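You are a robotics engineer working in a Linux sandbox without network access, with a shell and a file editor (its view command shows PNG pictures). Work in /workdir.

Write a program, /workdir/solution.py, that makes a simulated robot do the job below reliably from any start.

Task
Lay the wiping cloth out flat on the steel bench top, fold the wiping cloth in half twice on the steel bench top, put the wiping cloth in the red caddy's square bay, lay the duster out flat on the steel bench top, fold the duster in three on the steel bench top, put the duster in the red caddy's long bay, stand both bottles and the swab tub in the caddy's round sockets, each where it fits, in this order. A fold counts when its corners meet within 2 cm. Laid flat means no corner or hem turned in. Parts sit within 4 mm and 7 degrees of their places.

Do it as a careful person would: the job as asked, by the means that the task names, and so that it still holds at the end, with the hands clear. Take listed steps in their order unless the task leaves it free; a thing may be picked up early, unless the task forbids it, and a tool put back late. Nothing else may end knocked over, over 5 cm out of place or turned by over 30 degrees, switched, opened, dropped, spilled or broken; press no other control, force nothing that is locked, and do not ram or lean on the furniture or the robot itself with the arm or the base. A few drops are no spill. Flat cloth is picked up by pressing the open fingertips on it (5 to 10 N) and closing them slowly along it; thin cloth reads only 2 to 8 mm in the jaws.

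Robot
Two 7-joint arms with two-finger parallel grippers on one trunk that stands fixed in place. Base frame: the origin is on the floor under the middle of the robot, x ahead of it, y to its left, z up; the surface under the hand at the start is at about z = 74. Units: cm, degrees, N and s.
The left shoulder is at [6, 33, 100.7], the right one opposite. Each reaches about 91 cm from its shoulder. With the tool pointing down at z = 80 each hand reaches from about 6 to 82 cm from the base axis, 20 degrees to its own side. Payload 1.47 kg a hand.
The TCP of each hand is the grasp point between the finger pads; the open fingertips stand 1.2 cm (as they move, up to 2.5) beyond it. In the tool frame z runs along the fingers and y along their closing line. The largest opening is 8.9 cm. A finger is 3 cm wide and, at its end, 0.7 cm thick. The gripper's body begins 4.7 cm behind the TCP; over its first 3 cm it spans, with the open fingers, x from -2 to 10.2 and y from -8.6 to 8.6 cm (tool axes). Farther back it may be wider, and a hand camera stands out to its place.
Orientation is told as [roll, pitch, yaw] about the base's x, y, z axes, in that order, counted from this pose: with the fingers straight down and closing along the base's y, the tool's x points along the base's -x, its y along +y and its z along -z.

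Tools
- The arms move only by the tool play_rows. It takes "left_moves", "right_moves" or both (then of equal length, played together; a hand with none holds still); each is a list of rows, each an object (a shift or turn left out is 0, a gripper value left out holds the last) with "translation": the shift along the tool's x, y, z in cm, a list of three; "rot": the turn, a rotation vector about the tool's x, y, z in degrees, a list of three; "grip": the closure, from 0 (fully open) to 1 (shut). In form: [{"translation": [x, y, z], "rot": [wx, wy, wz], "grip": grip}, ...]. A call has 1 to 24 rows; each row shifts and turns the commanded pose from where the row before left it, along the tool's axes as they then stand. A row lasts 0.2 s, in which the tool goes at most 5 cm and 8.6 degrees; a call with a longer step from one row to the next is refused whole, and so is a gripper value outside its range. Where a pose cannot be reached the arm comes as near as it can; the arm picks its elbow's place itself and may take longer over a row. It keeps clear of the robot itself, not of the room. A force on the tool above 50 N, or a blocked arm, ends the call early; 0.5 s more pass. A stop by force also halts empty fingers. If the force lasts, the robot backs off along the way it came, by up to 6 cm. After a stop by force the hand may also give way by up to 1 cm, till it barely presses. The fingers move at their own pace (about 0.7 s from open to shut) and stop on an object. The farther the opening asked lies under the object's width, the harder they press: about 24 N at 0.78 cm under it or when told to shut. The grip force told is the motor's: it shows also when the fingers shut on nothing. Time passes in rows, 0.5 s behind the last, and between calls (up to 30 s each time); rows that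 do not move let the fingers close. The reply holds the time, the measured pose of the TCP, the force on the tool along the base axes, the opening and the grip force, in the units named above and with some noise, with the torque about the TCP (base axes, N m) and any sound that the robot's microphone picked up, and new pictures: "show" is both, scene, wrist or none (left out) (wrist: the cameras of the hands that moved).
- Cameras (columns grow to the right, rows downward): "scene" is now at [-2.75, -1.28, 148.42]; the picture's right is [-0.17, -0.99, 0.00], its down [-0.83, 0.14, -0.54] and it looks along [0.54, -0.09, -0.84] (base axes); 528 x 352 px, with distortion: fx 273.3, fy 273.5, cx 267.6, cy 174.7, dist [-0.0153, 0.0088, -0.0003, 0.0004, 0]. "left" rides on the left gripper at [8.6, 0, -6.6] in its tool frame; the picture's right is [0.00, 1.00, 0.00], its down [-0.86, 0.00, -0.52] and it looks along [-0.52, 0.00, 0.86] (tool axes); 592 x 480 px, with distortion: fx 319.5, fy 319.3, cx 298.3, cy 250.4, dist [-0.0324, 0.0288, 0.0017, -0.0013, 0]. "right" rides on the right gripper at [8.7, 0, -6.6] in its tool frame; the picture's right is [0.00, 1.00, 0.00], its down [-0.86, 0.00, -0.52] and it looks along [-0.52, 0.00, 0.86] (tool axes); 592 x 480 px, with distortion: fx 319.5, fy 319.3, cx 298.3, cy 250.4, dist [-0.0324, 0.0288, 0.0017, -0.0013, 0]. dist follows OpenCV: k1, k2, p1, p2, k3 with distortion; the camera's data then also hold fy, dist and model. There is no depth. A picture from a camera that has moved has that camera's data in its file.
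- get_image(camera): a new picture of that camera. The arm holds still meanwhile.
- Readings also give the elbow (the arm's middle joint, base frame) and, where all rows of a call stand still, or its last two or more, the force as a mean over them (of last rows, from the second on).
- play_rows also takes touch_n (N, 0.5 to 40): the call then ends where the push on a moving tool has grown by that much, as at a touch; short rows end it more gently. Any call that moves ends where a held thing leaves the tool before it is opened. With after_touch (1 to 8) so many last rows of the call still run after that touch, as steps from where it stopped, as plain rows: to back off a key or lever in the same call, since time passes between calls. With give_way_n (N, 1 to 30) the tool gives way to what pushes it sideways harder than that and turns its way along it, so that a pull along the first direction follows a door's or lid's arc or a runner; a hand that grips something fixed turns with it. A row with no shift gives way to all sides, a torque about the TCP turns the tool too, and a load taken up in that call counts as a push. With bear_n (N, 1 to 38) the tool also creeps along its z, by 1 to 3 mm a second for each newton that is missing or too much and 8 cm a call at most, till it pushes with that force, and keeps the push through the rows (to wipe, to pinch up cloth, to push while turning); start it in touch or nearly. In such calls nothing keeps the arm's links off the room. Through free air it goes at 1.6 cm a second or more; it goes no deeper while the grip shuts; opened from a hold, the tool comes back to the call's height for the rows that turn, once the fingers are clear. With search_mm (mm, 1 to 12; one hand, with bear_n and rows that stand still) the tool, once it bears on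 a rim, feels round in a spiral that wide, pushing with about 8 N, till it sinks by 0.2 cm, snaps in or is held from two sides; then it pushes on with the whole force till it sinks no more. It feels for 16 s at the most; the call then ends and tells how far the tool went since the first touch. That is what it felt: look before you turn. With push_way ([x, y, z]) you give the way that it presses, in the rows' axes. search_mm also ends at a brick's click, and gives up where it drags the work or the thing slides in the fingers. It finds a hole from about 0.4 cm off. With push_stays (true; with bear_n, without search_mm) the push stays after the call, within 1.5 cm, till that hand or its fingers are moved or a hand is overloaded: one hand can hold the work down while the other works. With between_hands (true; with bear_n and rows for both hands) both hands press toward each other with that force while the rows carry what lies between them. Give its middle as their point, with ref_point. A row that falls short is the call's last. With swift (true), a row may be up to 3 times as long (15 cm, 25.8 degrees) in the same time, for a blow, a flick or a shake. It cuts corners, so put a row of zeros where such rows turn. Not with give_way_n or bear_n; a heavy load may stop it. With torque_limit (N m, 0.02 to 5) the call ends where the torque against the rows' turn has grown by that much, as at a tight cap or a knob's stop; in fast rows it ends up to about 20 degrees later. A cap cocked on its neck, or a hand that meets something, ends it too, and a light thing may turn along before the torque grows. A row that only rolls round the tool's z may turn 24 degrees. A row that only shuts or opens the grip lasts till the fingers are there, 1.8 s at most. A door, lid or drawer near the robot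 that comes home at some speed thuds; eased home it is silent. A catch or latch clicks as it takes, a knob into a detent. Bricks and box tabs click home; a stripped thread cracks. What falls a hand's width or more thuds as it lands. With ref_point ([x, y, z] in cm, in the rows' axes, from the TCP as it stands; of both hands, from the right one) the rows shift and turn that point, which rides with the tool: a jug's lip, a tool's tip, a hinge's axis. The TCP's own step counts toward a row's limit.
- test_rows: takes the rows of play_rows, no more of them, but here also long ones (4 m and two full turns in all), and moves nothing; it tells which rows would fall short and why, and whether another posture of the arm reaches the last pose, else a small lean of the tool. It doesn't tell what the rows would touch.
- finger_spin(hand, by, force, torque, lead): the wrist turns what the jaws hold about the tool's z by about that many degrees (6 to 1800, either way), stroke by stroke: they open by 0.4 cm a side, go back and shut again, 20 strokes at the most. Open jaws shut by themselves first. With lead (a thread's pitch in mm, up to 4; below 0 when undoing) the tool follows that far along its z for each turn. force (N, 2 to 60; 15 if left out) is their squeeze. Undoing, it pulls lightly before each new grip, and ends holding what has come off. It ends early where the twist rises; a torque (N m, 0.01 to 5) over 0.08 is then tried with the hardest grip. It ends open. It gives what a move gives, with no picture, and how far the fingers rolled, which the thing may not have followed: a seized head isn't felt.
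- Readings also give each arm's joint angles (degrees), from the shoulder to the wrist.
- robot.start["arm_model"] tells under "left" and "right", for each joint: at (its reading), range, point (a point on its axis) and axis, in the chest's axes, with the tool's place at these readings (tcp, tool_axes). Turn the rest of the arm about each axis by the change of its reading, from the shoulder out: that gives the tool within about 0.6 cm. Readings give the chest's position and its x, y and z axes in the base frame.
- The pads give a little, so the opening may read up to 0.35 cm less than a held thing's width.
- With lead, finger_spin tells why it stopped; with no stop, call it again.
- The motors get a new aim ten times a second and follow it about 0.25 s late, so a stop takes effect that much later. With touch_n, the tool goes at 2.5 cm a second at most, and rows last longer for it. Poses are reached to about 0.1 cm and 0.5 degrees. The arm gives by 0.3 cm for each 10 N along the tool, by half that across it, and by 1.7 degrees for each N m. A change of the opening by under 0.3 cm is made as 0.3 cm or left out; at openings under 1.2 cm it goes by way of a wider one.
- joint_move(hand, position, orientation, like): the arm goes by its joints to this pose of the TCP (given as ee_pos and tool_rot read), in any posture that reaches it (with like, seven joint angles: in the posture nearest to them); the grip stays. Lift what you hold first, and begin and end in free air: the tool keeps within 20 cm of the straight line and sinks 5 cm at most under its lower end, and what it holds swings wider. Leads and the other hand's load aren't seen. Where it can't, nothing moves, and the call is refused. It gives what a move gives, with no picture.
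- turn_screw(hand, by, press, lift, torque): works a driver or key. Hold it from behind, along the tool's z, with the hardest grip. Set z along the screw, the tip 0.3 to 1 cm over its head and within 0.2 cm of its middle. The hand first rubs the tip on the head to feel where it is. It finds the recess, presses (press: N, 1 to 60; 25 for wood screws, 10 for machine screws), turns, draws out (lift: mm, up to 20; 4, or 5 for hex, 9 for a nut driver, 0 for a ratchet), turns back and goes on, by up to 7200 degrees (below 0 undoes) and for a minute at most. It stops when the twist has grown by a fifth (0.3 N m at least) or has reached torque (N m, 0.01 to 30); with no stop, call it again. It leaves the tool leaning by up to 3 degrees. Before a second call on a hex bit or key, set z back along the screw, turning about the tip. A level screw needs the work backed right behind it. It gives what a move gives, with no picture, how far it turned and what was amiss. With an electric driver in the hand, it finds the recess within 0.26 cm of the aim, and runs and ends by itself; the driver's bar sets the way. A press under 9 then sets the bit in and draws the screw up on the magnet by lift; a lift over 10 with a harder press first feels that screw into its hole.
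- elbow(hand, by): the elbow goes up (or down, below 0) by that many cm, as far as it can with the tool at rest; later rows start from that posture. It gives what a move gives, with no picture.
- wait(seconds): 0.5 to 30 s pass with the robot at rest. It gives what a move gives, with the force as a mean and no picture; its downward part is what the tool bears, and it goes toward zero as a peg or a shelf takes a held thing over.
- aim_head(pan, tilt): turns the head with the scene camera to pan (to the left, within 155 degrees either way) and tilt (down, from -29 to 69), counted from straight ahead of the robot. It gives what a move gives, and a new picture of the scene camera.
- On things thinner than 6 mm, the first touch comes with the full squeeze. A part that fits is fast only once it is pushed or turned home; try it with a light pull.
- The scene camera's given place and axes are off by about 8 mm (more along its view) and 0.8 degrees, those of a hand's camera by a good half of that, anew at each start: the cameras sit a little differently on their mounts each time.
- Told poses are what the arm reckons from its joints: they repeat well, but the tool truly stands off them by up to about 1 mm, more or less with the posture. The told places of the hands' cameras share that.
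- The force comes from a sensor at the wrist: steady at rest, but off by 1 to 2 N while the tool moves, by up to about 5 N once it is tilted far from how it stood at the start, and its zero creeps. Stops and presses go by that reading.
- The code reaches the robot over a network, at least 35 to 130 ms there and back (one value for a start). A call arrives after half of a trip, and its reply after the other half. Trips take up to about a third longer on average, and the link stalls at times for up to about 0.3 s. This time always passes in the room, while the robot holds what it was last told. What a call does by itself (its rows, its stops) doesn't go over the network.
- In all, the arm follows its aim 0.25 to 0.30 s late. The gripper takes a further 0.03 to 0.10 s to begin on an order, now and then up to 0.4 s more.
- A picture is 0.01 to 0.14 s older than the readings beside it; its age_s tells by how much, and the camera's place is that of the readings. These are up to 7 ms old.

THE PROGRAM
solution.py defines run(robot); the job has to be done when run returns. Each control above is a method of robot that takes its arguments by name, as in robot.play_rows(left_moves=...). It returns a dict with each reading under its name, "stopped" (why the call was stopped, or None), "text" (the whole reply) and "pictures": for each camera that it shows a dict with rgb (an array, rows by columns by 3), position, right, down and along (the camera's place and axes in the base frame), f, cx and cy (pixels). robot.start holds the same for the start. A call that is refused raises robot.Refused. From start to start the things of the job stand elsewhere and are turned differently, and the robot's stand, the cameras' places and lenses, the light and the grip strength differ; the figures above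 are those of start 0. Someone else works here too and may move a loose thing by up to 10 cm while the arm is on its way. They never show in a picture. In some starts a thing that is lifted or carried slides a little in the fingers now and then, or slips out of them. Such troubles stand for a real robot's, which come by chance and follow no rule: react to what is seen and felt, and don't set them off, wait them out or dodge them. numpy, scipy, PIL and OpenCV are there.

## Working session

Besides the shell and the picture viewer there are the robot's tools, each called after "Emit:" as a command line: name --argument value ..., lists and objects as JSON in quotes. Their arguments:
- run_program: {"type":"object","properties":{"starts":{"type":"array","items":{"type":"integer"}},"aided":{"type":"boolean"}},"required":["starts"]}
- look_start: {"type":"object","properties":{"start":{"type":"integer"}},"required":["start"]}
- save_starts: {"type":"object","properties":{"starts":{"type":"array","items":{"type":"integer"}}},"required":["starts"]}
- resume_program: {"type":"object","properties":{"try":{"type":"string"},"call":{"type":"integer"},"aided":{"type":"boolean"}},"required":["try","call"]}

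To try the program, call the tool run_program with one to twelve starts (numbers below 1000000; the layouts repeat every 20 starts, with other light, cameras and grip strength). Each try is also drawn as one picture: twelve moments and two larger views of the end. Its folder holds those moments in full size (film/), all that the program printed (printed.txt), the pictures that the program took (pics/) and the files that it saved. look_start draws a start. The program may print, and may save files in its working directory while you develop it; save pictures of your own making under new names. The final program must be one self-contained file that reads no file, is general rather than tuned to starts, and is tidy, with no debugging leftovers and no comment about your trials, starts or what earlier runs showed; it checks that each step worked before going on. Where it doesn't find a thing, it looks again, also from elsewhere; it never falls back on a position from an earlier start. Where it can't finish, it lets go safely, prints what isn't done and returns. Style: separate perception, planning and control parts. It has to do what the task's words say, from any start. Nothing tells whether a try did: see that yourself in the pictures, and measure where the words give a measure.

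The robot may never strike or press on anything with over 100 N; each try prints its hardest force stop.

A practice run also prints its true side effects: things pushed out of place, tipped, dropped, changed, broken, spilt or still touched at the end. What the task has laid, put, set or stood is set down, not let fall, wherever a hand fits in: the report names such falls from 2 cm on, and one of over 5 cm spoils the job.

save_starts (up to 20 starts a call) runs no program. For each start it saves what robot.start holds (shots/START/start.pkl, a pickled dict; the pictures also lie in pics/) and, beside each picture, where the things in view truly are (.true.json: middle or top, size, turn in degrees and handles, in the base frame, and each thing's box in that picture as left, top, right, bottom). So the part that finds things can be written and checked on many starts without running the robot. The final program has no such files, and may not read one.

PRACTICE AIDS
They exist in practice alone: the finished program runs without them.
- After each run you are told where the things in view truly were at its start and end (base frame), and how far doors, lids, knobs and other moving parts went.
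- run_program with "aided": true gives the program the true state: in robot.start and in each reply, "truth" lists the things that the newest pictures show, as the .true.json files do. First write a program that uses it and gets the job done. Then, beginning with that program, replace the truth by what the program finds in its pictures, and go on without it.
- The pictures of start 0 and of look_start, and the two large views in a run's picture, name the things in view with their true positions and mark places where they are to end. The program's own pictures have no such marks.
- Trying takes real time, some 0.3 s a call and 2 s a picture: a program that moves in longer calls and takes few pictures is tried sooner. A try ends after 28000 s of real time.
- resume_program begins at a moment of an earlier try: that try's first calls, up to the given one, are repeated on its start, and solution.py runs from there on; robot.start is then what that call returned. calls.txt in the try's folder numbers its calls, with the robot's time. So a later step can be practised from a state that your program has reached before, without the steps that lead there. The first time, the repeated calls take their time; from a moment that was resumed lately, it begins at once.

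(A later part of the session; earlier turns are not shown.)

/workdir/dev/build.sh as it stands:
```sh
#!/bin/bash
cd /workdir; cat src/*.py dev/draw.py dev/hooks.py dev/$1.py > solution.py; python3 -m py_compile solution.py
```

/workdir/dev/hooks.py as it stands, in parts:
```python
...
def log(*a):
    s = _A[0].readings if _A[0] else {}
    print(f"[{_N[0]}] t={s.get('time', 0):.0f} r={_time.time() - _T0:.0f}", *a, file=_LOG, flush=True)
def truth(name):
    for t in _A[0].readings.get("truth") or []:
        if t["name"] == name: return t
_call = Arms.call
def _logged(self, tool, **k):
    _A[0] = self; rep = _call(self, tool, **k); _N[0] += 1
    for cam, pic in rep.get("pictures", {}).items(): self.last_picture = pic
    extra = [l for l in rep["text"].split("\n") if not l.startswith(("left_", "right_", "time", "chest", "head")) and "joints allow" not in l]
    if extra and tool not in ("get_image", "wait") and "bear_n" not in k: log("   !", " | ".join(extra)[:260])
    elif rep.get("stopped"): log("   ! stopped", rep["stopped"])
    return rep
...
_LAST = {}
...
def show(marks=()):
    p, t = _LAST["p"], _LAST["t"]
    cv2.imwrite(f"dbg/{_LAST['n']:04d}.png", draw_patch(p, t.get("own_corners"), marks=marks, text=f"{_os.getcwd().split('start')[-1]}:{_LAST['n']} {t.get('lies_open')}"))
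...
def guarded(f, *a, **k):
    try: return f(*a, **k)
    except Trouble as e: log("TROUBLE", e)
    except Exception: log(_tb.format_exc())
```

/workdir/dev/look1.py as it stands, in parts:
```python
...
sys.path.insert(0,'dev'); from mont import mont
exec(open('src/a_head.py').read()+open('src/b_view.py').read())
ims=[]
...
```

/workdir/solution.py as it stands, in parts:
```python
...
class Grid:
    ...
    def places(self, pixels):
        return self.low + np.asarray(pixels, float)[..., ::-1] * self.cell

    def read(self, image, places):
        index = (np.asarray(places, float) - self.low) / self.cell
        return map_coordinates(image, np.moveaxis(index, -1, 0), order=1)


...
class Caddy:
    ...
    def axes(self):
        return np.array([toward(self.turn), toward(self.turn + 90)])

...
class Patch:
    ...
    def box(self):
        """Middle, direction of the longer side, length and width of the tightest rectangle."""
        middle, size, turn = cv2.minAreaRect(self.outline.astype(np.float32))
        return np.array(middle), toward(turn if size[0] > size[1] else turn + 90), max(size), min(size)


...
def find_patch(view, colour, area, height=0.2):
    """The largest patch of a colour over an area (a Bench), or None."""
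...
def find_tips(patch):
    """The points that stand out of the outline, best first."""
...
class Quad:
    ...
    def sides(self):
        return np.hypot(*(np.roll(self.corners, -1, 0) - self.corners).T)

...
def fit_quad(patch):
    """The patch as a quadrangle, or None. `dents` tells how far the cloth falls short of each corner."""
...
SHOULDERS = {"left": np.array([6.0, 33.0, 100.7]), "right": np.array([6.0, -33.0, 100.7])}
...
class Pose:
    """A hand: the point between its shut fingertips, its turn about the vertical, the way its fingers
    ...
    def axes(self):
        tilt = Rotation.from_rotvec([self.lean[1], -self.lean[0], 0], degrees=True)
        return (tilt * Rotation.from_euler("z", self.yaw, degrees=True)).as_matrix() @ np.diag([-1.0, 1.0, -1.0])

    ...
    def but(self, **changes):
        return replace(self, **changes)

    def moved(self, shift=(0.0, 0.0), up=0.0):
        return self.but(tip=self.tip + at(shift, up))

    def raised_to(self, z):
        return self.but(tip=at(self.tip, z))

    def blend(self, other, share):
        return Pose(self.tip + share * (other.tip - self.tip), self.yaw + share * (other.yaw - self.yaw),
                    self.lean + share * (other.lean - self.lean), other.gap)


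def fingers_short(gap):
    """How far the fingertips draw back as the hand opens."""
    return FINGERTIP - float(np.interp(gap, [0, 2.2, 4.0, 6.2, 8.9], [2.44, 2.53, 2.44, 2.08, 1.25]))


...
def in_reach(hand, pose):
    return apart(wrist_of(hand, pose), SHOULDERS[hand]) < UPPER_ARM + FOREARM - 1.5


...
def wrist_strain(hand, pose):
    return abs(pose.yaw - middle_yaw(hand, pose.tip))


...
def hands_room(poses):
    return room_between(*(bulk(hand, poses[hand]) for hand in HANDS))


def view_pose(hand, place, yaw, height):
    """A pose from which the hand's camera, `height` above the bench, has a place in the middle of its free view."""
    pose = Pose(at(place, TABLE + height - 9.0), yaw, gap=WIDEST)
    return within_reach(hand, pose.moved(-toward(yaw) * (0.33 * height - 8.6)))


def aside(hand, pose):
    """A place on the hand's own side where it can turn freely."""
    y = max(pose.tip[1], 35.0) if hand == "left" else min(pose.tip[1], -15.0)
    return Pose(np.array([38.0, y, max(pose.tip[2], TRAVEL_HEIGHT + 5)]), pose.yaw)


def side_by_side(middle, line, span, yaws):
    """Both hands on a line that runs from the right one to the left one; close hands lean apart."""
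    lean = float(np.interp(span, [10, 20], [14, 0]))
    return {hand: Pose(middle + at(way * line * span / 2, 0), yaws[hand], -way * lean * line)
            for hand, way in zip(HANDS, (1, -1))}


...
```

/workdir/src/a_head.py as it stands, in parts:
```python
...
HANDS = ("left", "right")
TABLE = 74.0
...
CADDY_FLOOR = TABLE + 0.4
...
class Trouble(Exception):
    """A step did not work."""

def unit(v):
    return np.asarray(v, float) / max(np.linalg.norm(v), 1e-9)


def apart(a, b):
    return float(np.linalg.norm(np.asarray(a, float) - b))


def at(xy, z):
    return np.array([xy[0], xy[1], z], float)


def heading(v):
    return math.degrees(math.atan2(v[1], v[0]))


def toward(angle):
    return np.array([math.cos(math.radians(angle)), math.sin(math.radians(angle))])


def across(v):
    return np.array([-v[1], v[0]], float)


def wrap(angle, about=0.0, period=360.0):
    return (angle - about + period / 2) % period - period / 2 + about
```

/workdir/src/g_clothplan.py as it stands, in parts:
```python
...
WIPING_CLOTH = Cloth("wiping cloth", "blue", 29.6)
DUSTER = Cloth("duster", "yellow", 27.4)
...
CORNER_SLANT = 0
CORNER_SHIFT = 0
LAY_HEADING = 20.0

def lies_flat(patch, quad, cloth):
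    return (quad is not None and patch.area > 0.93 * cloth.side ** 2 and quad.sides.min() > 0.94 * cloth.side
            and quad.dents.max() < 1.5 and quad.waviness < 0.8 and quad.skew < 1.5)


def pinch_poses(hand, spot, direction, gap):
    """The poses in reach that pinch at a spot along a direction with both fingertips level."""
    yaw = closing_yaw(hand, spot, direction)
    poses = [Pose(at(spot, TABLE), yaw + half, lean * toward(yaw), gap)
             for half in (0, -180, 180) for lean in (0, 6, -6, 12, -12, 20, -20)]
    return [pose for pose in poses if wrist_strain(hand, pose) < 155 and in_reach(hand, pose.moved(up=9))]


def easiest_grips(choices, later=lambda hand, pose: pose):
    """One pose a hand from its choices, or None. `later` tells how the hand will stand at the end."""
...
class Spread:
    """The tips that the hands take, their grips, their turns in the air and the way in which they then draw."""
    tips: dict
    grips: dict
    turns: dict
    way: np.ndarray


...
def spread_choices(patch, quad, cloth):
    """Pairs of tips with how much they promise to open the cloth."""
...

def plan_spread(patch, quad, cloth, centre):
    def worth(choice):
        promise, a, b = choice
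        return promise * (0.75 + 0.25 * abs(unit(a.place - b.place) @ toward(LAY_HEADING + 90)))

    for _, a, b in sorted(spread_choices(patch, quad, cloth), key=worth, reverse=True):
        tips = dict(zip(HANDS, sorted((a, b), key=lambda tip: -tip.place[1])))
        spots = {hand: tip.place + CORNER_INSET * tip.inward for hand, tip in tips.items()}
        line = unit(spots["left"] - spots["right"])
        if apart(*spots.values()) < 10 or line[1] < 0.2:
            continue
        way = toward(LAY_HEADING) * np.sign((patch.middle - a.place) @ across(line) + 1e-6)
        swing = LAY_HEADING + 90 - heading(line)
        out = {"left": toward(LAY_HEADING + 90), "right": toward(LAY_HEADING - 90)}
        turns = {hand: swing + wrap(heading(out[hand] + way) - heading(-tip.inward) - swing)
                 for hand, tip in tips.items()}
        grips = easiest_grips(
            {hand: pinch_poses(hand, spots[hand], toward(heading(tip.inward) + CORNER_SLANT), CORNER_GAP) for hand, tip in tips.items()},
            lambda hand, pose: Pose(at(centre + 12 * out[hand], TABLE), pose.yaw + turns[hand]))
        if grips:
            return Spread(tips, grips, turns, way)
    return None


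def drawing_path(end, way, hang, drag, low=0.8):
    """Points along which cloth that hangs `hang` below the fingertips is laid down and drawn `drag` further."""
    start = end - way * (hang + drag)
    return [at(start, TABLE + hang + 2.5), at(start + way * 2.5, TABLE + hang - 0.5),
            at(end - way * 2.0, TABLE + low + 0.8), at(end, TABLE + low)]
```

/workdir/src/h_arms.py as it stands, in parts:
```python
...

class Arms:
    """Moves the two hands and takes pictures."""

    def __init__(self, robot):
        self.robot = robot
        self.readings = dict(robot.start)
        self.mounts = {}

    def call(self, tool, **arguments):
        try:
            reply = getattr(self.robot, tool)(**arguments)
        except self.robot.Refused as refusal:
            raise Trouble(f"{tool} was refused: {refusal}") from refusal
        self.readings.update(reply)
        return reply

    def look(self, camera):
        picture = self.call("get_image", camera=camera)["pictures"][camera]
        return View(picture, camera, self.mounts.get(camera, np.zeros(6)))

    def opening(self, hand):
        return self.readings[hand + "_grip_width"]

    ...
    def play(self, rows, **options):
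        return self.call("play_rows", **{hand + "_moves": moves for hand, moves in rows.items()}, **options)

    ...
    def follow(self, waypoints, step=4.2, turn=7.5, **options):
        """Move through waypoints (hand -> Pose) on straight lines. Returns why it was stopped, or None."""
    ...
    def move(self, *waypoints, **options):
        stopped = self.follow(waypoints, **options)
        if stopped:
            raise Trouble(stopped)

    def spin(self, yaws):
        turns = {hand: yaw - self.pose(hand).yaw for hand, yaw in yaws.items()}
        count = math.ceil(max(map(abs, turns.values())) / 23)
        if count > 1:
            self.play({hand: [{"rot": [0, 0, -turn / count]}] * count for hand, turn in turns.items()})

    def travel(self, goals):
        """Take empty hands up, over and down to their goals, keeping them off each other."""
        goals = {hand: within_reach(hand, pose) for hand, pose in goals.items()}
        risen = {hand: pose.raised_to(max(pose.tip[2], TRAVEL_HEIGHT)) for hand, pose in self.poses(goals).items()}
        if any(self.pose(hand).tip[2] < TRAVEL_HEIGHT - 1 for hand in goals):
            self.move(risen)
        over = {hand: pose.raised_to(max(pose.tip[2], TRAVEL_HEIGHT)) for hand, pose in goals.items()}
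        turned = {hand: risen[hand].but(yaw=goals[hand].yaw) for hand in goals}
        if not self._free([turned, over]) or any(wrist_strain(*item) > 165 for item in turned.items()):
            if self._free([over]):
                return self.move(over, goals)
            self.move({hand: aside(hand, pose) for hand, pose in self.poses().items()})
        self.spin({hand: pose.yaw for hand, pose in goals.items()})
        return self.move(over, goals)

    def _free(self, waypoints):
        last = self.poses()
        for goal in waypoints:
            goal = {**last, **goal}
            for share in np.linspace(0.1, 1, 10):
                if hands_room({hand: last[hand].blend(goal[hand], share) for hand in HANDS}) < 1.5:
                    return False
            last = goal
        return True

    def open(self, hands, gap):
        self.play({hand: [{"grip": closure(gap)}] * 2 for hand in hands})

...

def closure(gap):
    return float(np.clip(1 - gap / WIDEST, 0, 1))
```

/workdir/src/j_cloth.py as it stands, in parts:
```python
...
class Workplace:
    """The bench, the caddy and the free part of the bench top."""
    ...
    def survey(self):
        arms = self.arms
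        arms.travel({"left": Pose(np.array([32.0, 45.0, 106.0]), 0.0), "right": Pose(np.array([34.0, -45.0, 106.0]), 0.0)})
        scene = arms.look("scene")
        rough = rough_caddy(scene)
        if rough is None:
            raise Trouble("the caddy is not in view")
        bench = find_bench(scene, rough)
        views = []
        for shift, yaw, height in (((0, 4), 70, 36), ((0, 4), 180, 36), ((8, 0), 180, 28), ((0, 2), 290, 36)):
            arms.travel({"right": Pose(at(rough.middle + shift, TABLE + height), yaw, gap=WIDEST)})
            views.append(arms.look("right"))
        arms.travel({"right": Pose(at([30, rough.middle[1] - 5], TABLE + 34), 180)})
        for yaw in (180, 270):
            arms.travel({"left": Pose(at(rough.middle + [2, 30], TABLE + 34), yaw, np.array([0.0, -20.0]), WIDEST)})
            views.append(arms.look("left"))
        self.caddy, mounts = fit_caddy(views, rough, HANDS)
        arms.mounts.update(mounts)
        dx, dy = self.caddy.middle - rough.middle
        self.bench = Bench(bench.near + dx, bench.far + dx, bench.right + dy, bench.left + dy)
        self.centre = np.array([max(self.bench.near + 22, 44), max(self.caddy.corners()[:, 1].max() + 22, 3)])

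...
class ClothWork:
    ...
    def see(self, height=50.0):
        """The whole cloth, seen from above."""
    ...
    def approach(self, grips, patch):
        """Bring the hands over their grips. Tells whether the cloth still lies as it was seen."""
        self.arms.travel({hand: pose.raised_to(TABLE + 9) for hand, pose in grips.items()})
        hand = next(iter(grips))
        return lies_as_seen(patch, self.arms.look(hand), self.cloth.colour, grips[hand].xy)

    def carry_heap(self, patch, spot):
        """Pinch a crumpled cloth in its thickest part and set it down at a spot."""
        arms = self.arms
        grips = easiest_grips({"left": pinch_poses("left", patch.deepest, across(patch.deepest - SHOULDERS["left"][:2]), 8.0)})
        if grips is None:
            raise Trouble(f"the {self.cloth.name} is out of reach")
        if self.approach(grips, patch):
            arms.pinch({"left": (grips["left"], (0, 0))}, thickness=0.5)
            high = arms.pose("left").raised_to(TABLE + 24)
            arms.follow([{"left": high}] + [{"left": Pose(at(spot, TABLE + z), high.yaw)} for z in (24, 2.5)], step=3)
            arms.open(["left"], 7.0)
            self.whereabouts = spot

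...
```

View /workdir/runs/022_start2/film.png

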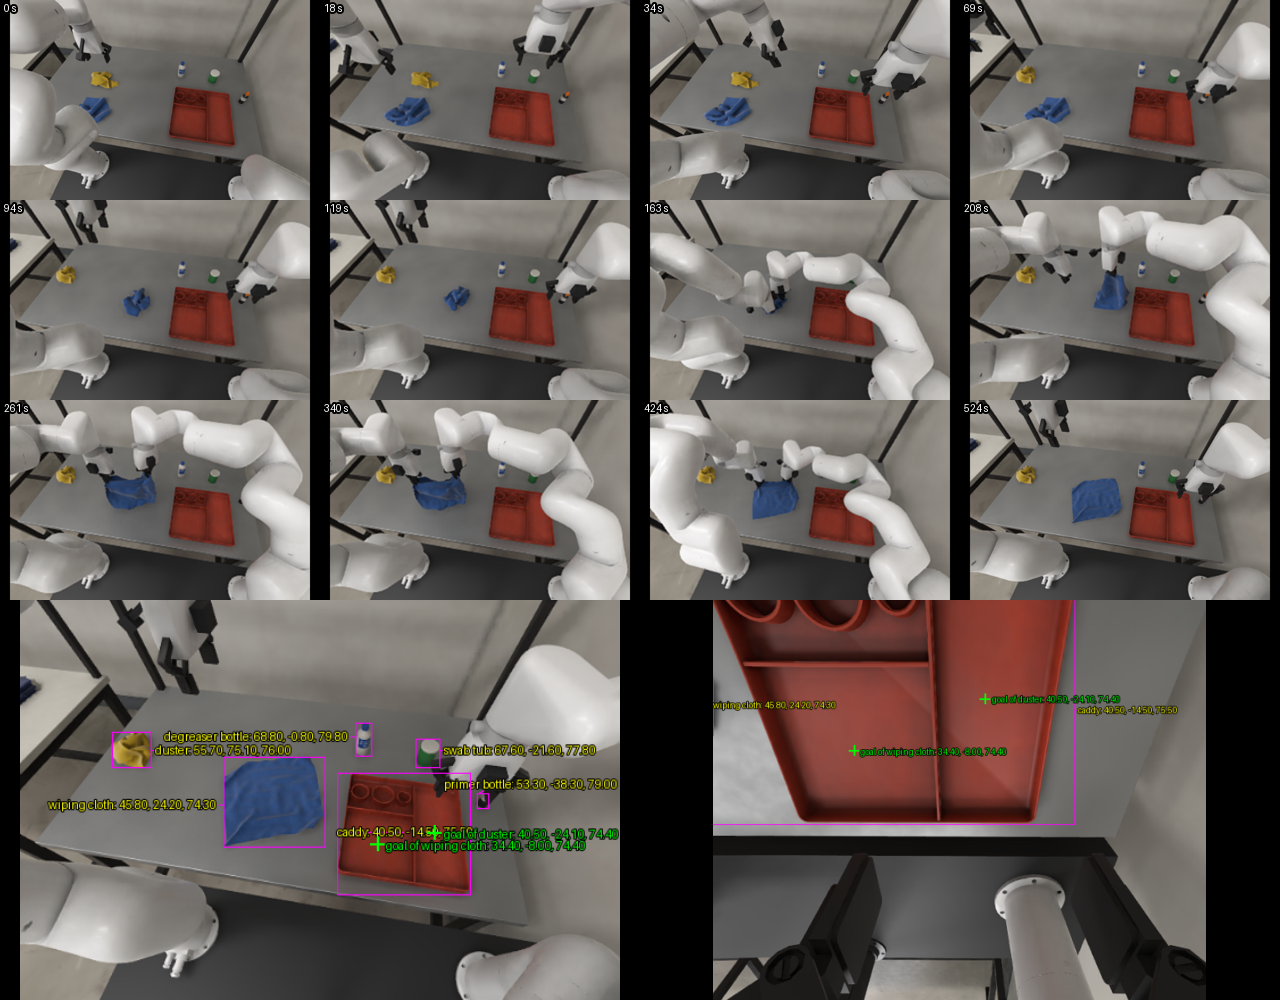

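```bash
cd /workdir; grep -c MOVED runs/022_start*/log.txt | tr '\n' ' '; rm -rf runs/022_start0/pics runs/022_start1/pics; python3 - <<'EOF'
s=open('src/h_arms.py').read()
s=s.replace('''    def call(self, tool, **arguments):
        try:
''','''    def call(self, tool, **arguments):
        if self.readings["time"] > self.deadline:
            raise OutOfTime("the job takes too long")
        try:
''').replace('''        self.mounts = {}
''','''        self.mounts = {}
        self.deadline = self.readings["time"] + TIME_ALLOWED
''').replace('''class Arms:''','''TIME_ALLOWED = 2000.0


class Arms:''')
s=s.replace('''    def travel(self, goals):''','''    def tuck_elbows(self, hands):
        """Raise elbows that have swung out sideways."""
        for hand in hands:
            shoulder = SHOULDERS[hand][:2]
            out = across(unit(self.pose(hand).xy - shoulder)) @ (self.readings[hand + "_elbow"][:2] - shoulder)
            if abs(out) > 9:
                try:
                    self.call("elbow", hand=hand, by=10.0)
                except Trouble:
                    pass

    def travel(self, goals):''')
s=s.replace('''        turned = {hand: risen[hand].but(yaw=goals[hand].yaw) for hand in goals}
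        if not self._free([turned, over]) or any(wrist_strain(*item) > 165 for item in turned.items()):
            if self._free([over]):
                return self.move(over, goals)
            self.move({hand: aside(hand, pose) for hand, pose in self.poses().items()})
        self.spin({hand: pose.yaw for hand, pose in goals.items()})
        return self.move(over, goals)
''','''        turned = {hand: risen[hand].but(yaw=goals[hand].yaw) for hand in goals}
        yaws = {hand: pose.yaw for hand, pose in goals.items()}
        self.tuck_elbows(goals)
        if self._free([turned, over]) and all(wrist_strain(*item) < 165 for item in turned.items()):
            self.spin(yaws)
        elif not self._free([over]):
            self.move({hand: aside(hand, pose) for hand, pose in self.poses().items()})
            self.spin(yaws)
        self.move(over, goals)
''')
s=s.replace("hands_room({hand: last[hand].blend(goal[hand], share) for hand in HANDS}) < 1.5","hands_room({hand: last[hand].blend(goal[hand], share) for hand in HANDS}) < 0.5")
i=s.index('    def pinch'); j=s.index('def closure')
s=s[:i]+'''    def _onto_cloth(self, poses, thickness, floor=TABLE):
        self.move({hand: pose.raised_to(floor + 0.4 + thickness - fingers_short(pose.gap or 0)
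                                        + 0.025 * apart(pose.lean, 0)) for hand, pose in poses.items()}, step=3)

    def _bear(self, force, gaps, shifts, settle):
        """Press on the cloth while the fingers go through `gaps` and the hands shift evenly along it."""
        rows = {}
        for hand, shift in shifts.items():
            step = (self.pose(hand).axes.T @ at(np.divide(shift, len(gaps)), 0)).tolist()
            rows[hand] = [{}] * 3 + [{"grip": closure(gap), "translation": step} for gap in gaps] + [{}] * settle
        return self.play(rows, bear_n=force)

    def ease_off(self, hands, inward=0.0):
        """Lift pressing hands just clear of the bench."""
        poses = self.poses(hands)
        middle = np.mean([pose.xy for pose in poses.values()], axis=0)
        self.follow([{hand: pose.moved(inward * unit(middle - pose.xy), up=1.5) for hand, pose in poses.items()}],
                    step=0.8)

    def pinch(self, grips, force=7.0, thickness=0.2, shifts=None, slack=0.0):
        """Press the open fingertips on cloth and shut them along it. Tells whether every hand holds some."""
        self._onto_cloth(grips, thickness)
        gap = next(iter(grips.values())).gap
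        self._bear(force, np.linspace(gap, 0, 7)[1:], shifts or dict.fromkeys(grips, (0, 0)), 3)
        for _ in range(3):
            before = {hand: self.opening(hand) for hand in grips}
            if max(before.values()) < 0.4:
                break
            self.play({hand: [{"grip": 1.0}] * 3 for hand in grips}, bear_n=3.0)
            if all(before[hand] - self.opening(hand) < 0.05 for hand in grips):
                break
        self.ease_off(grips, slack)
        return all(map(self.holds_cloth, grips))

    def holds_cloth(self, hand):
        return self.opening(hand) > 0.09

    def smooth_out(self, hands, gap, force=5.0, shifts=None, thickness=0.0, floor=TABLE):
        """Let go by opening the fingers while they press on the cloth, which draws out the pinched ridge."""
        self._onto_cloth(self.poses(hands), thickness, floor)
        self._bear(force, np.linspace(0, gap, 7)[1:], shifts or dict.fromkeys(hands, (0, 0)), 2)
        self.rise(hands)

    def drop_out(self, hands, gap):
        """Let go by opening the fingers where they are."""
        self.open(hands, gap)
        self.rise(hands)

    def rise(self, hands, by=8.0):
        self.follow([{hand: pose.moved(up=by) for hand, pose in self.poses(hands).items()}], step=2.5)

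    def slide(self, hand, grip, shift):
        """Press on a cloth and push it over the bench."""
        self._onto_cloth({hand: grip}, 0.5)
        self._bear(4.0, [grip.gap] * min(20, math.ceil(apart(shift, 0) / 1.5) + 1), {hand: shift}, 1)
        self.rise([hand])

    def tauten(self, longest):
        """Draw the hands apart until the cloth between them is straight. Returns their distance."""
        line = unit(self.pose("left").xy - self.pose("right").xy)

        def span():
            return apart(self.pose("left").xy, self.pose("right").xy)

        def tension():
            return float((self.force("right") - self.force("left"))[:2] @ line) / 2

        def widen(by, **options):
            self.follow([{hand: self.pose(hand).moved(line * way * by / 2) for hand, way in zip(HANDS, (1, -1))}],
                        **options)

        slack = tension()
        for _ in range(6):
            if span() > longest - 0.3 or not all(map(self.holds_cloth, HANDS)):
                break
            widen(min(9.0, longest - span()), step=0.2, touch_n=2.2)
            if tension() - slack > 0.6:
                widen(-0.2)
                break
        return span()


'''+s[j:]
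open('src/h_arms.py','w').write(s)

s=open('src/a_head.py').read()
s=s.replace('''def unit(v):''','''class OutOfTime(Exception):
    """The job has to be given up."""


def unit(v):''')
open('src/a_head.py','w').write(s)

s=open('src/g_clothplan.py').read()
i=s.index('def plan_spread'); j=s.index('def drawing_path')
s=s[:i]+'''def ranked_pairs(patch, quad, cloth):
    def worth(choice):
        promise, a, b = choice
        return promise * (0.75 + 0.25 * abs(unit(a.place - b.place) @ toward(LAY_HEADING + 90)))

    return sorted(((worth(choice), *choice[1:]) for choice in spread_choices(patch, quad, cloth)),
                  key=lambda choice: -choice[0])


def plan_spread(patch, a, b, centre):
    """How to spread a cloth by these two tips, or None where the hands can't take both."""
    tips = dict(zip(HANDS, sorted((a, b), key=lambda tip: -tip.place[1])))
    spots = {hand: tip.place + CORNER_INSET * tip.inward for hand, tip in tips.items()}
    line = unit(spots["left"] - spots["right"])
    if apart(*spots.values()) < 9.5 or line[1] < 0.2:
        return None
    side = np.sign((patch.middle - a.place) @ across(line) + 1e-6)
    way = toward(LAY_HEADING) * side
    swing = LAY_HEADING + 90 - heading(line)
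    out = {"left": toward(LAY_HEADING + 90), "right": toward(LAY_HEADING - 90)}
    turns = {hand: swing + wrap(heading(out[hand] + way) - heading(-tip.inward) - swing) for hand, tip in tips.items()}
    closing = {hand: toward(heading(tip.inward) + CORNER_SLANT * side * way_of) for (hand, tip), way_of in zip(tips.items(), (1, -1))}
    if CORNER_SLANT:
        spots = {hand: spots[hand] + 1.6 * closing[hand] for hand in HANDS}
    grips = easiest_grips({hand: pinch_poses(hand, spots[hand], closing[hand], CORNER_GAP) for hand in HANDS},
                          lambda hand, pose: Pose(at(centre + 12 * out[hand], TABLE), pose.yaw + turns[hand]))
    return Spread(closing, grips, turns, way) if grips else None


'''+s[j:]
s=s.replace('''    """The tips that the hands take, their grips, their turns in the air and the way in which they then draw."""
    tips: dict''','''    """Two grips with the ways from them into the cloth, the hands' turns in the air and the way they then draw."""
    inward: dict''')
s=s.replace("CORNER_SHIFT = 0\n","CORNER_SHIFT = 1.2\nCORNER_FORCE = 10.0\n")
s+='''

def fold_line(quad, share, wish):
    """The line across a quad that runs nearest to the heading `wish`, at a share of its other sides.

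    Returns its right and its left end, and the length of the sides that it divides. The share counts
    from the side that lies to the right of the line."""
    options = []
    for k in range(4):
        a, b, c, d = np.roll(quad.corners, k, 0)
        options.append((a + share * (d - a), b + share * (c - b), (apart(a, d) + apart(b, c)) / 2))
    return max(options, key=lambda option: unit(option[1] - option[0]) @ toward(wish))


def line_grips(right, left, inset, gap, swing=0.0):
    """Two grips on a fold line that close across it."""
    line = unit(left - right)
    spots = {"left": left - inset * line, "right": right + inset * line}
    return easiest_grips({hand: pinch_poses(hand, spot, across(line), gap) for hand, spot in spots.items()},
                         lambda hand, pose: pose.but(yaw=pose.yaw + swing))


def carried(held, middle, swing=0.0):
    """Hands moved as one, so that the point between their tips is at `middle`, and turned about it."""
    centre = np.mean([pose.tip for pose in held.values()], axis=0)
    turn = Rotation.from_euler("z", swing, degrees=True).as_matrix()
    return {hand: Pose(middle + turn @ (pose.tip - centre), pose.yaw + swing, turn[:2, :2] @ pose.lean)
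            for hand, pose in held.items()}
'''
open('src/g_clothplan.py','w').write(s)

s=open('src/j_cloth.py').read()
s=s.replace("[:, 1].max() + 22, 3)","[:, 1].max() + 23, 3)")
i=s.index('    def carry_heap')
s=s[:i]+'''    def slide_to(self, patch, spot):
        """Push the cloth to a spot by the part of it that goes first."""
        shift = spot - patch.middle
        shift *= min(1.0, 28 / apart(shift, 0))
        inner = patch.grid.places(np.argwhere(patch.inside > min(2.5, 0.8 * patch.inside.max()))[:, ::-1])
        lead = inner[np.argmax((inner - patch.middle) @ unit(shift) - 0.5 * np.abs((inner - patch.middle) @ across(unit(shift))))]
        for hand in HANDS:
            grips = easiest_grips({hand: [pose for pose in pinch_poses(hand, lead, shift, 1.5)
                                          if in_reach(hand, pose.moved(shift, up=3))]})
            if grips:
                if self.approach(grips, patch):
                    self.arms.slide(hand, grips[hand], shift)
                    self.whereabouts = patch.middle + shift
                return
        raise Trouble(f"the {self.cloth.name} is out of reach")

    def draw_out(self, patch, tip):
        """Open a tight heap a little by lifting one tip and drawing it along the bench."""
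        arms = self.arms
        grips = easiest_grips({"left": pinch_poses("left", tip.place + 2.5 * tip.inward, tip.inward, CORNER_GAP)})
        if grips is None:
            return self.slide_to(patch, self.place.centre)
        if self.approach(grips, patch) and arms.pinch(grips, thickness=0.5):
            way = toward(90 if tip.inward[1] < 0 else -90)
            yaw = arms.pose("left").yaw
            path = drawing_path(self.place.centre + 13 * way, way, 24.0, 2.0)
            arms.follow([{"left": arms.pose("left").moved(up=20)}] + [{"left": Pose(point, yaw)} for point in path], step=3)
            arms.drop_out(["left"], 5.0)
            self.whereabouts = self.place.centre

    def lay_flat(self):
        for attempt in range(self.tries):
            patch = self.see()
            quad = fit_quad(patch)
            if lies_flat(patch, quad, self.cloth):
                return patch, quad
            self.open_further(patch, quad)
        raise Trouble(f"the {self.cloth.name} is not flat")

    def open_further(self, patch, quad):
        centre, pairs = self.place.centre, ranked_pairs(patch, quad, self.cloth)
        astray = apart(patch.middle, centre) > 10
        for worth, a, b in pairs:
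            if worth < (0.7 if astray else 0.0) * pairs[0][0]:
                break
            plan = plan_spread(patch, a, b, centre)
            if plan:
                return self.spread(plan) if self.approach(plan.grips, patch) else None
        return self.slide_to(patch, centre) if astray else self.draw_out(patch, find_tips(patch)[0])

    def spread(self, plan):
        """Pinch two tips, let the cloth hang taut between them and draw it out over the bench."""
        arms, centre, side = self.arms, self.place.centre, self.cloth.side
        if not arms.pinch(plan.grips, CORNER_FORCE, slack=0.6,
                          shifts={hand: inward * CORNER_SHIFT for hand, inward in plan.inward.items()}):
            return arms.smooth_out(HANDS, CORNER_GAP + 1.5)
        held, line = arms.poses(), toward(LAY_HEADING + 90)
        swing = wrap(heading(line) - heading(held["left"].xy - held["right"].xy))
        span = max(apart(held["left"].xy, held["right"].xy) - 0.8, 9.0)
        yaws = {hand: pose.yaw + swing for hand, pose in held.items()}
        arms.follow([{hand: pose.moved(up=14) for hand, pose in held.items()}], step=2.0)
        if not all(map(arms.holds_cloth, HANDS)):
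            arms.follow([held], step=2.0)
            return arms.drop_out(HANDS, CORNER_GAP)
        arms.follow([side_by_side(at(centre, TABLE + 20), line, span, yaws)], step=3)
        span = arms.tauten(math.sqrt(2) * side - 4)
        for share in (1.0, 0.6, 0.3, 0.0):
            yaws = {hand: pose.yaw + swing + share * (plan.turns[hand] - swing) for hand, pose in held.items()}
            if hands_room(side_by_side(at(centre, TABLE), line, span, yaws)) > 1.5:
                break
        hang = side - 2 if span < side - 2 else 0.75 * side
        path = [side_by_side(point, line, span, yaws)
                for point in drawing_path(centre + plan.way * (hang / 2 - 1), plan.way, hang, 5.0)]
        arms.follow([side_by_side(at(centre, TABLE + hang), line, span, yaws), *path[:1] * 4], step=3)
        arms.follow(path[1:], step=2.2)
        self.whereabouts = centre
        self.release_corners(plan, yaws, held)

    def release_corners(self, plan, yaws, held):
        self.arms.smooth_out(HANDS, CORNER_GAP + 1.5)

    def halve(self, patch, quad, wish, way, inset, gap, force, layers):
        """Lift the cloth along its middle, so that the halves hang together, and lay them down."""
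        arms = self.arms
        right, left, length = fold_line(quad, 0.5, wish)
        swing = wrap(wish - heading(left - right)) if abs(wrap(wish - heading(left - right))) > 12 else 0.0
        grips = line_grips(right, left, inset, gap, swing)
        if grips is None:
            raise Trouble(f"the fold line of the {self.cloth.name} is out of reach")
        if not self.approach(grips, patch):
            return False
        if not arms.pinch(grips, force, thickness=0.25 * layers):
            arms.smooth_out(HANDS, gap + 0.5)
            return False
        held, hang = arms.poses(), (length - gap) / 2
        way = across(toward(heading(left - right) + swing)) * way
        start = self.place.centre - way * (hang / 2 + 5 - gap / 4)
        path = [(0, hang + 2.5)] * 6 + [(0.7, hang + 1.2), (2.5, hang - 0.5), (hang + 3, 1.2 + 0.3 * layers),
                                        (hang + 5, 0.5 + 0.3 * layers)]
        arms.follow([carried(held, at((left + right) / 2, TABLE + hang + 2.5))], step=1.6)
        self.note("hung")
        arms.follow([carried(held, at(start, TABLE + hang + 2.5), swing)], step=1.5, turn=3)
        arms.follow([carried(held, at(start + way * along, TABLE + z), swing) for along, z in path], step=1.2)
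        arms.drop_out(HANDS, 3.5)
        self.whereabouts = self.place.centre
        return True

    def fold_in_three(self, patch, quad):
        """Lift the cloth along a third and carry that ridge over to the far hem."""
        arms, gap = self.arms, 4.5
        right, left, length = fold_line(quad, 1 / 3, LAY_HEADING + 90)
        grips = line_grips(right, left, 2.5, gap)
        if grips is None:
            raise Trouble(f"the fold line of the {self.cloth.name} is out of reach")
        if not self.approach(grips, patch):
            return False
        if not arms.pinch(grips):
            arms.smooth_out(HANDS, gap + 0.5)
            return False
        held, way, flap = arms.poses(), across(unit(left - right)), length / 3 - gap / 2
        hinge = (left + right) / 2 + way * flap
        path = [(flap * math.cos(angle), (flap + THIRD_LIFT) * math.sin(angle) + 0.9)
                for angle in np.radians([150, 120, 100, 90, 90, 90, 75, 60, 45, 30, 15, 0])]
        arms.follow([carried(held, at(hinge + way * along, TABLE + z)) for along, z in path[:6]], step=1.2)
        self.note("top")
        arms.follow([carried(held, at(hinge + way * along, TABLE + z)) for along, z in path[6:]], step=1.0)
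        self.note("down")
        arms.drop_out(HANDS, 3.5)
        return True

    def note(self, tag):
        pass


THIRD_LIFT = 0.6
'''
open('src/j_cloth.py','w').write(s)

s=open('dev/hooks.py').read()
s=s.replace('''    _A[0] = self; rep = _call''','''    if _time.time() - _T0 > REAL_LIMIT[0]: log("WATCHDOG"); raise OutOfTime("watchdog")
    if tool == "elbow": log("elbow", k["hand"], self.readings[k["hand"] + "_elbow"])
    _A[0] = self; rep = _call''').replace("_call = Arms.call","REAL_LIMIT = [1300]\n_call = Arms.call")
s=s.replace('''    if extra and tool not in''','''    extra = [l for l in extra if not l.startswith(("hardest press", "stops so far"))]
    if tool == "elbow": log("   ->", rep[k["hand"] + "_elbow"])
    if "touch_n" in k and "as much as was asked;" in str(rep.get("stopped")): return rep
    if extra and tool not in''')
s=s.replace("    except Exception: log","    except OutOfTime: raise\n    except Exception: log")
s+='''
_taut = Arms.tauten
def _t2(self, *a):
    r = _taut(self, *a); log(f"taut {r:.1f}", self.opening("left"), self.opening("right")); return r
Arms.tauten = _t2
def _note(self, tag):
    self.arms.look("scene"); t = truth(self.cloth.name) or {}
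    log("NOTE", tag, t.get("own_corners"), t.get("lies_open"), self.arms.opening("left"), self.arms.opening("right"))
ClothWork.note = _note
def start_number(): return int(_os.getcwd().split("start")[-1])
def run(robot):
    try: guarded(main, robot)
    except OutOfTime: pass
'''
open('dev/hooks.py','w').write(s)
EOF
cat > dev/m3.py <<'EOF'
REAL_LIMIT[0] = 1100
GRIPS = dict(E=(4.0, 4, 0, 1.2, 10), H=(2.4, 4, 45, 2.0, 8), C=(1.4, 4, 0, 0.7, 7))
def setv(g):
    global CORNER_INSET, CORNER_GAP, CORNER_SLANT, CORNER_SHIFT, CORNER_FORCE
    CORNER_INSET, CORNER_GAP, CORNER_SLANT, CORNER_SHIFT, CORNER_FORCE = GRIPS[g]; log("VARIANT", g)
def stow(w, patch, kind, bay, way, out):
    arms = w.arms; middle, along, length, width = patch.box()
    reach = ((patch.outline - middle) @ out).max()
    log("STOW", kind, length, width)
    if kind in ("lip", "top"):
        gap = 5.0; spot = middle + out * (reach - (1.7 if kind == "lip" else 3.4)); closing = out
    else:
        gap = 7.5; spot = middle; closing = across(out)
    turn = wrap(heading(way) - heading(out))
    grips = easiest_grips({"right": pinch_poses("right", spot, closing, gap)}, lambda h, p: Pose(at(bay, TABLE), p.yaw + turn))
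    arms.travel({"left": Pose(np.array([36., 45, 100]), 270)})
    w.approach(grips, patch)
    arms.pinch(grips, 14, thickness=0.8)
    p = arms.pose("right"); yaw = p.yaw + turn
    if kind == "mid":
        arms.follow([{"right": p.moved(up=14)}], step=1.5); w.note("lifted"); 
        arms.follow([{"right": Pose(at(bay, TABLE + 16), yaw)}, {"right": Pose(at(bay, TABLE + 1.5), yaw)}], step=2.5, turn=5)
        arms.smooth_out(["right"], gap, 6, thickness=0.5, floor=CADDY_FLOOR)
    else:
        hang = 2 * reach - (4.3 if kind == "lip" else 5.9)
        end = bay + way * (hang - reach + (1.0 if kind == "lip" else 2.0))
        arms.follow([{"right": p.moved(-out * hang * .6, up=hang * .8)}, {"right": p.moved(-out * hang * .7, up=hang + 6)}], step=1.5); w.note("lifted")
        pts = [at(end - way * (hang + 1), TABLE + hang + 6)] + [at(end - way * (hang + 1), TABLE + hang + 2.5)] * 4 + [q + [0, 0, .6] for q in drawing_path(end, way, hang, 1.0)[1:]]
        arms.follow([{"right": Pose(pts[0], yaw)}], step=2.5, turn=5)
        arms.follow([{"right": Pose(q, yaw)} for q in pts[1:]], step=1.2)
        if kind == "lip": arms.drop_out(["right"], 3.5)
        else: arms.smooth_out(["right"], gap, 6, thickness=0.5, floor=CADDY_FLOOR)
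    arms.travel({"right": view_pose("right", bay, 90 if length > 20 else 180, 34)})
    v = arms.look("right"); _LAST.update(p=find_patch(v, w.cloth.colour, w.place.bench, .8), t=truth(w.cloth.name), n=_N[0]); show()
    log("STOWED", _LAST["t"]["own_corners"], _LAST["t"]["lies_open"], _LAST["t"]["top_z"])
def flat_enough(w, tries):
    for i in range(tries + 1):
        patch = w.see(); quad = fit_quad(patch)
        if lies_flat(patch, quad, w.cloth) or (i == tries and quad is not None and patch.area > .92 * w.cloth.side ** 2): return patch, quad
        if i < tries: guarded(w.open_further, patch, quad)
    raise Trouble("not flat")
def main(robot):
    global THIRD_LIFT
    arms = Arms(robot); _A[0] = arms; place = Workplace(arms); place.survey()
    k = [0, 1, 2, 3, 4, 6, 7, 8, 13, 14, 15, 16].index(start_number() % 20); n = k // 2
    setv("EHC"[n % 3])
    d = ClothWork(arms, place, DUSTER); w = ClothWork(arms, place, WIPING_CLOTH); c = place.caddy.middle
    if k % 2 == 0:
        d.slide_to(d.see(42), np.array([place.bench.near + 36, place.bench.left - 14]))
        patch, quad = flat_enough(w, 4)
        w.halve(patch, quad, LAY_HEADING, 1, 2.5, 4.5, 7, 1)
        patch = w.see(40); quad = fit_quad(patch)
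        gap, force = [(5, 13), (6.5, 13), (5.5, 16)][n // 2]; log("FOLD2", gap, force)
        w.halve(patch, quad, LAY_HEADING + 90, 1, 2.5, gap, force, 2)
        patch = w.see(36)
        stow(w, patch, ["lip", "top", "mid"][(n + n // 3) % 3], c + [-6.1, 6.5], toward(180), toward(LAY_HEADING + 180))
    else:
        w.slide_to(w.see(42), np.array([place.bench.near + 14, place.bench.left - 13]))
        patch, quad = flat_enough(d, 7)
        THIRD_LIFT = [0.6, 1.8][n % 2]; d.fold_in_three(patch, quad)
        patch = d.see(40)
        stow(d, patch, ["lip", "top", "mid"][(n + n // 3) % 3], c + [0, -9.6], toward(180), -patch.box()[1] * np.sign(patch.box()[1][1]))
    log("DONE")
EOF
dev/build.sh m3; grep -n "while " solution.py
```

```text
runs/022_start0/log.txt:0 runs/022_start1/log.txt:0 runs/022_start13/log.txt:0 runs/022_start14/log.txt:0 runs/022_start15/log.txt:0 runs/022_start16/log.txt:0 runs/022_start2/log.txt:0 runs/022_start3/log.txt:0 runs/022_start4/log.txt:0 runs/022_start6/log.txt:0 runs/022_start7/log.txt:0 runs/022_start8/log.txt:0 860:        """Press on the cloth while the fingers go through `gaps` and the hands shift evenly along it."""
893:        """Let go by opening the fingers while they press on the cloth, which draws out the pinched ridge."""
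```

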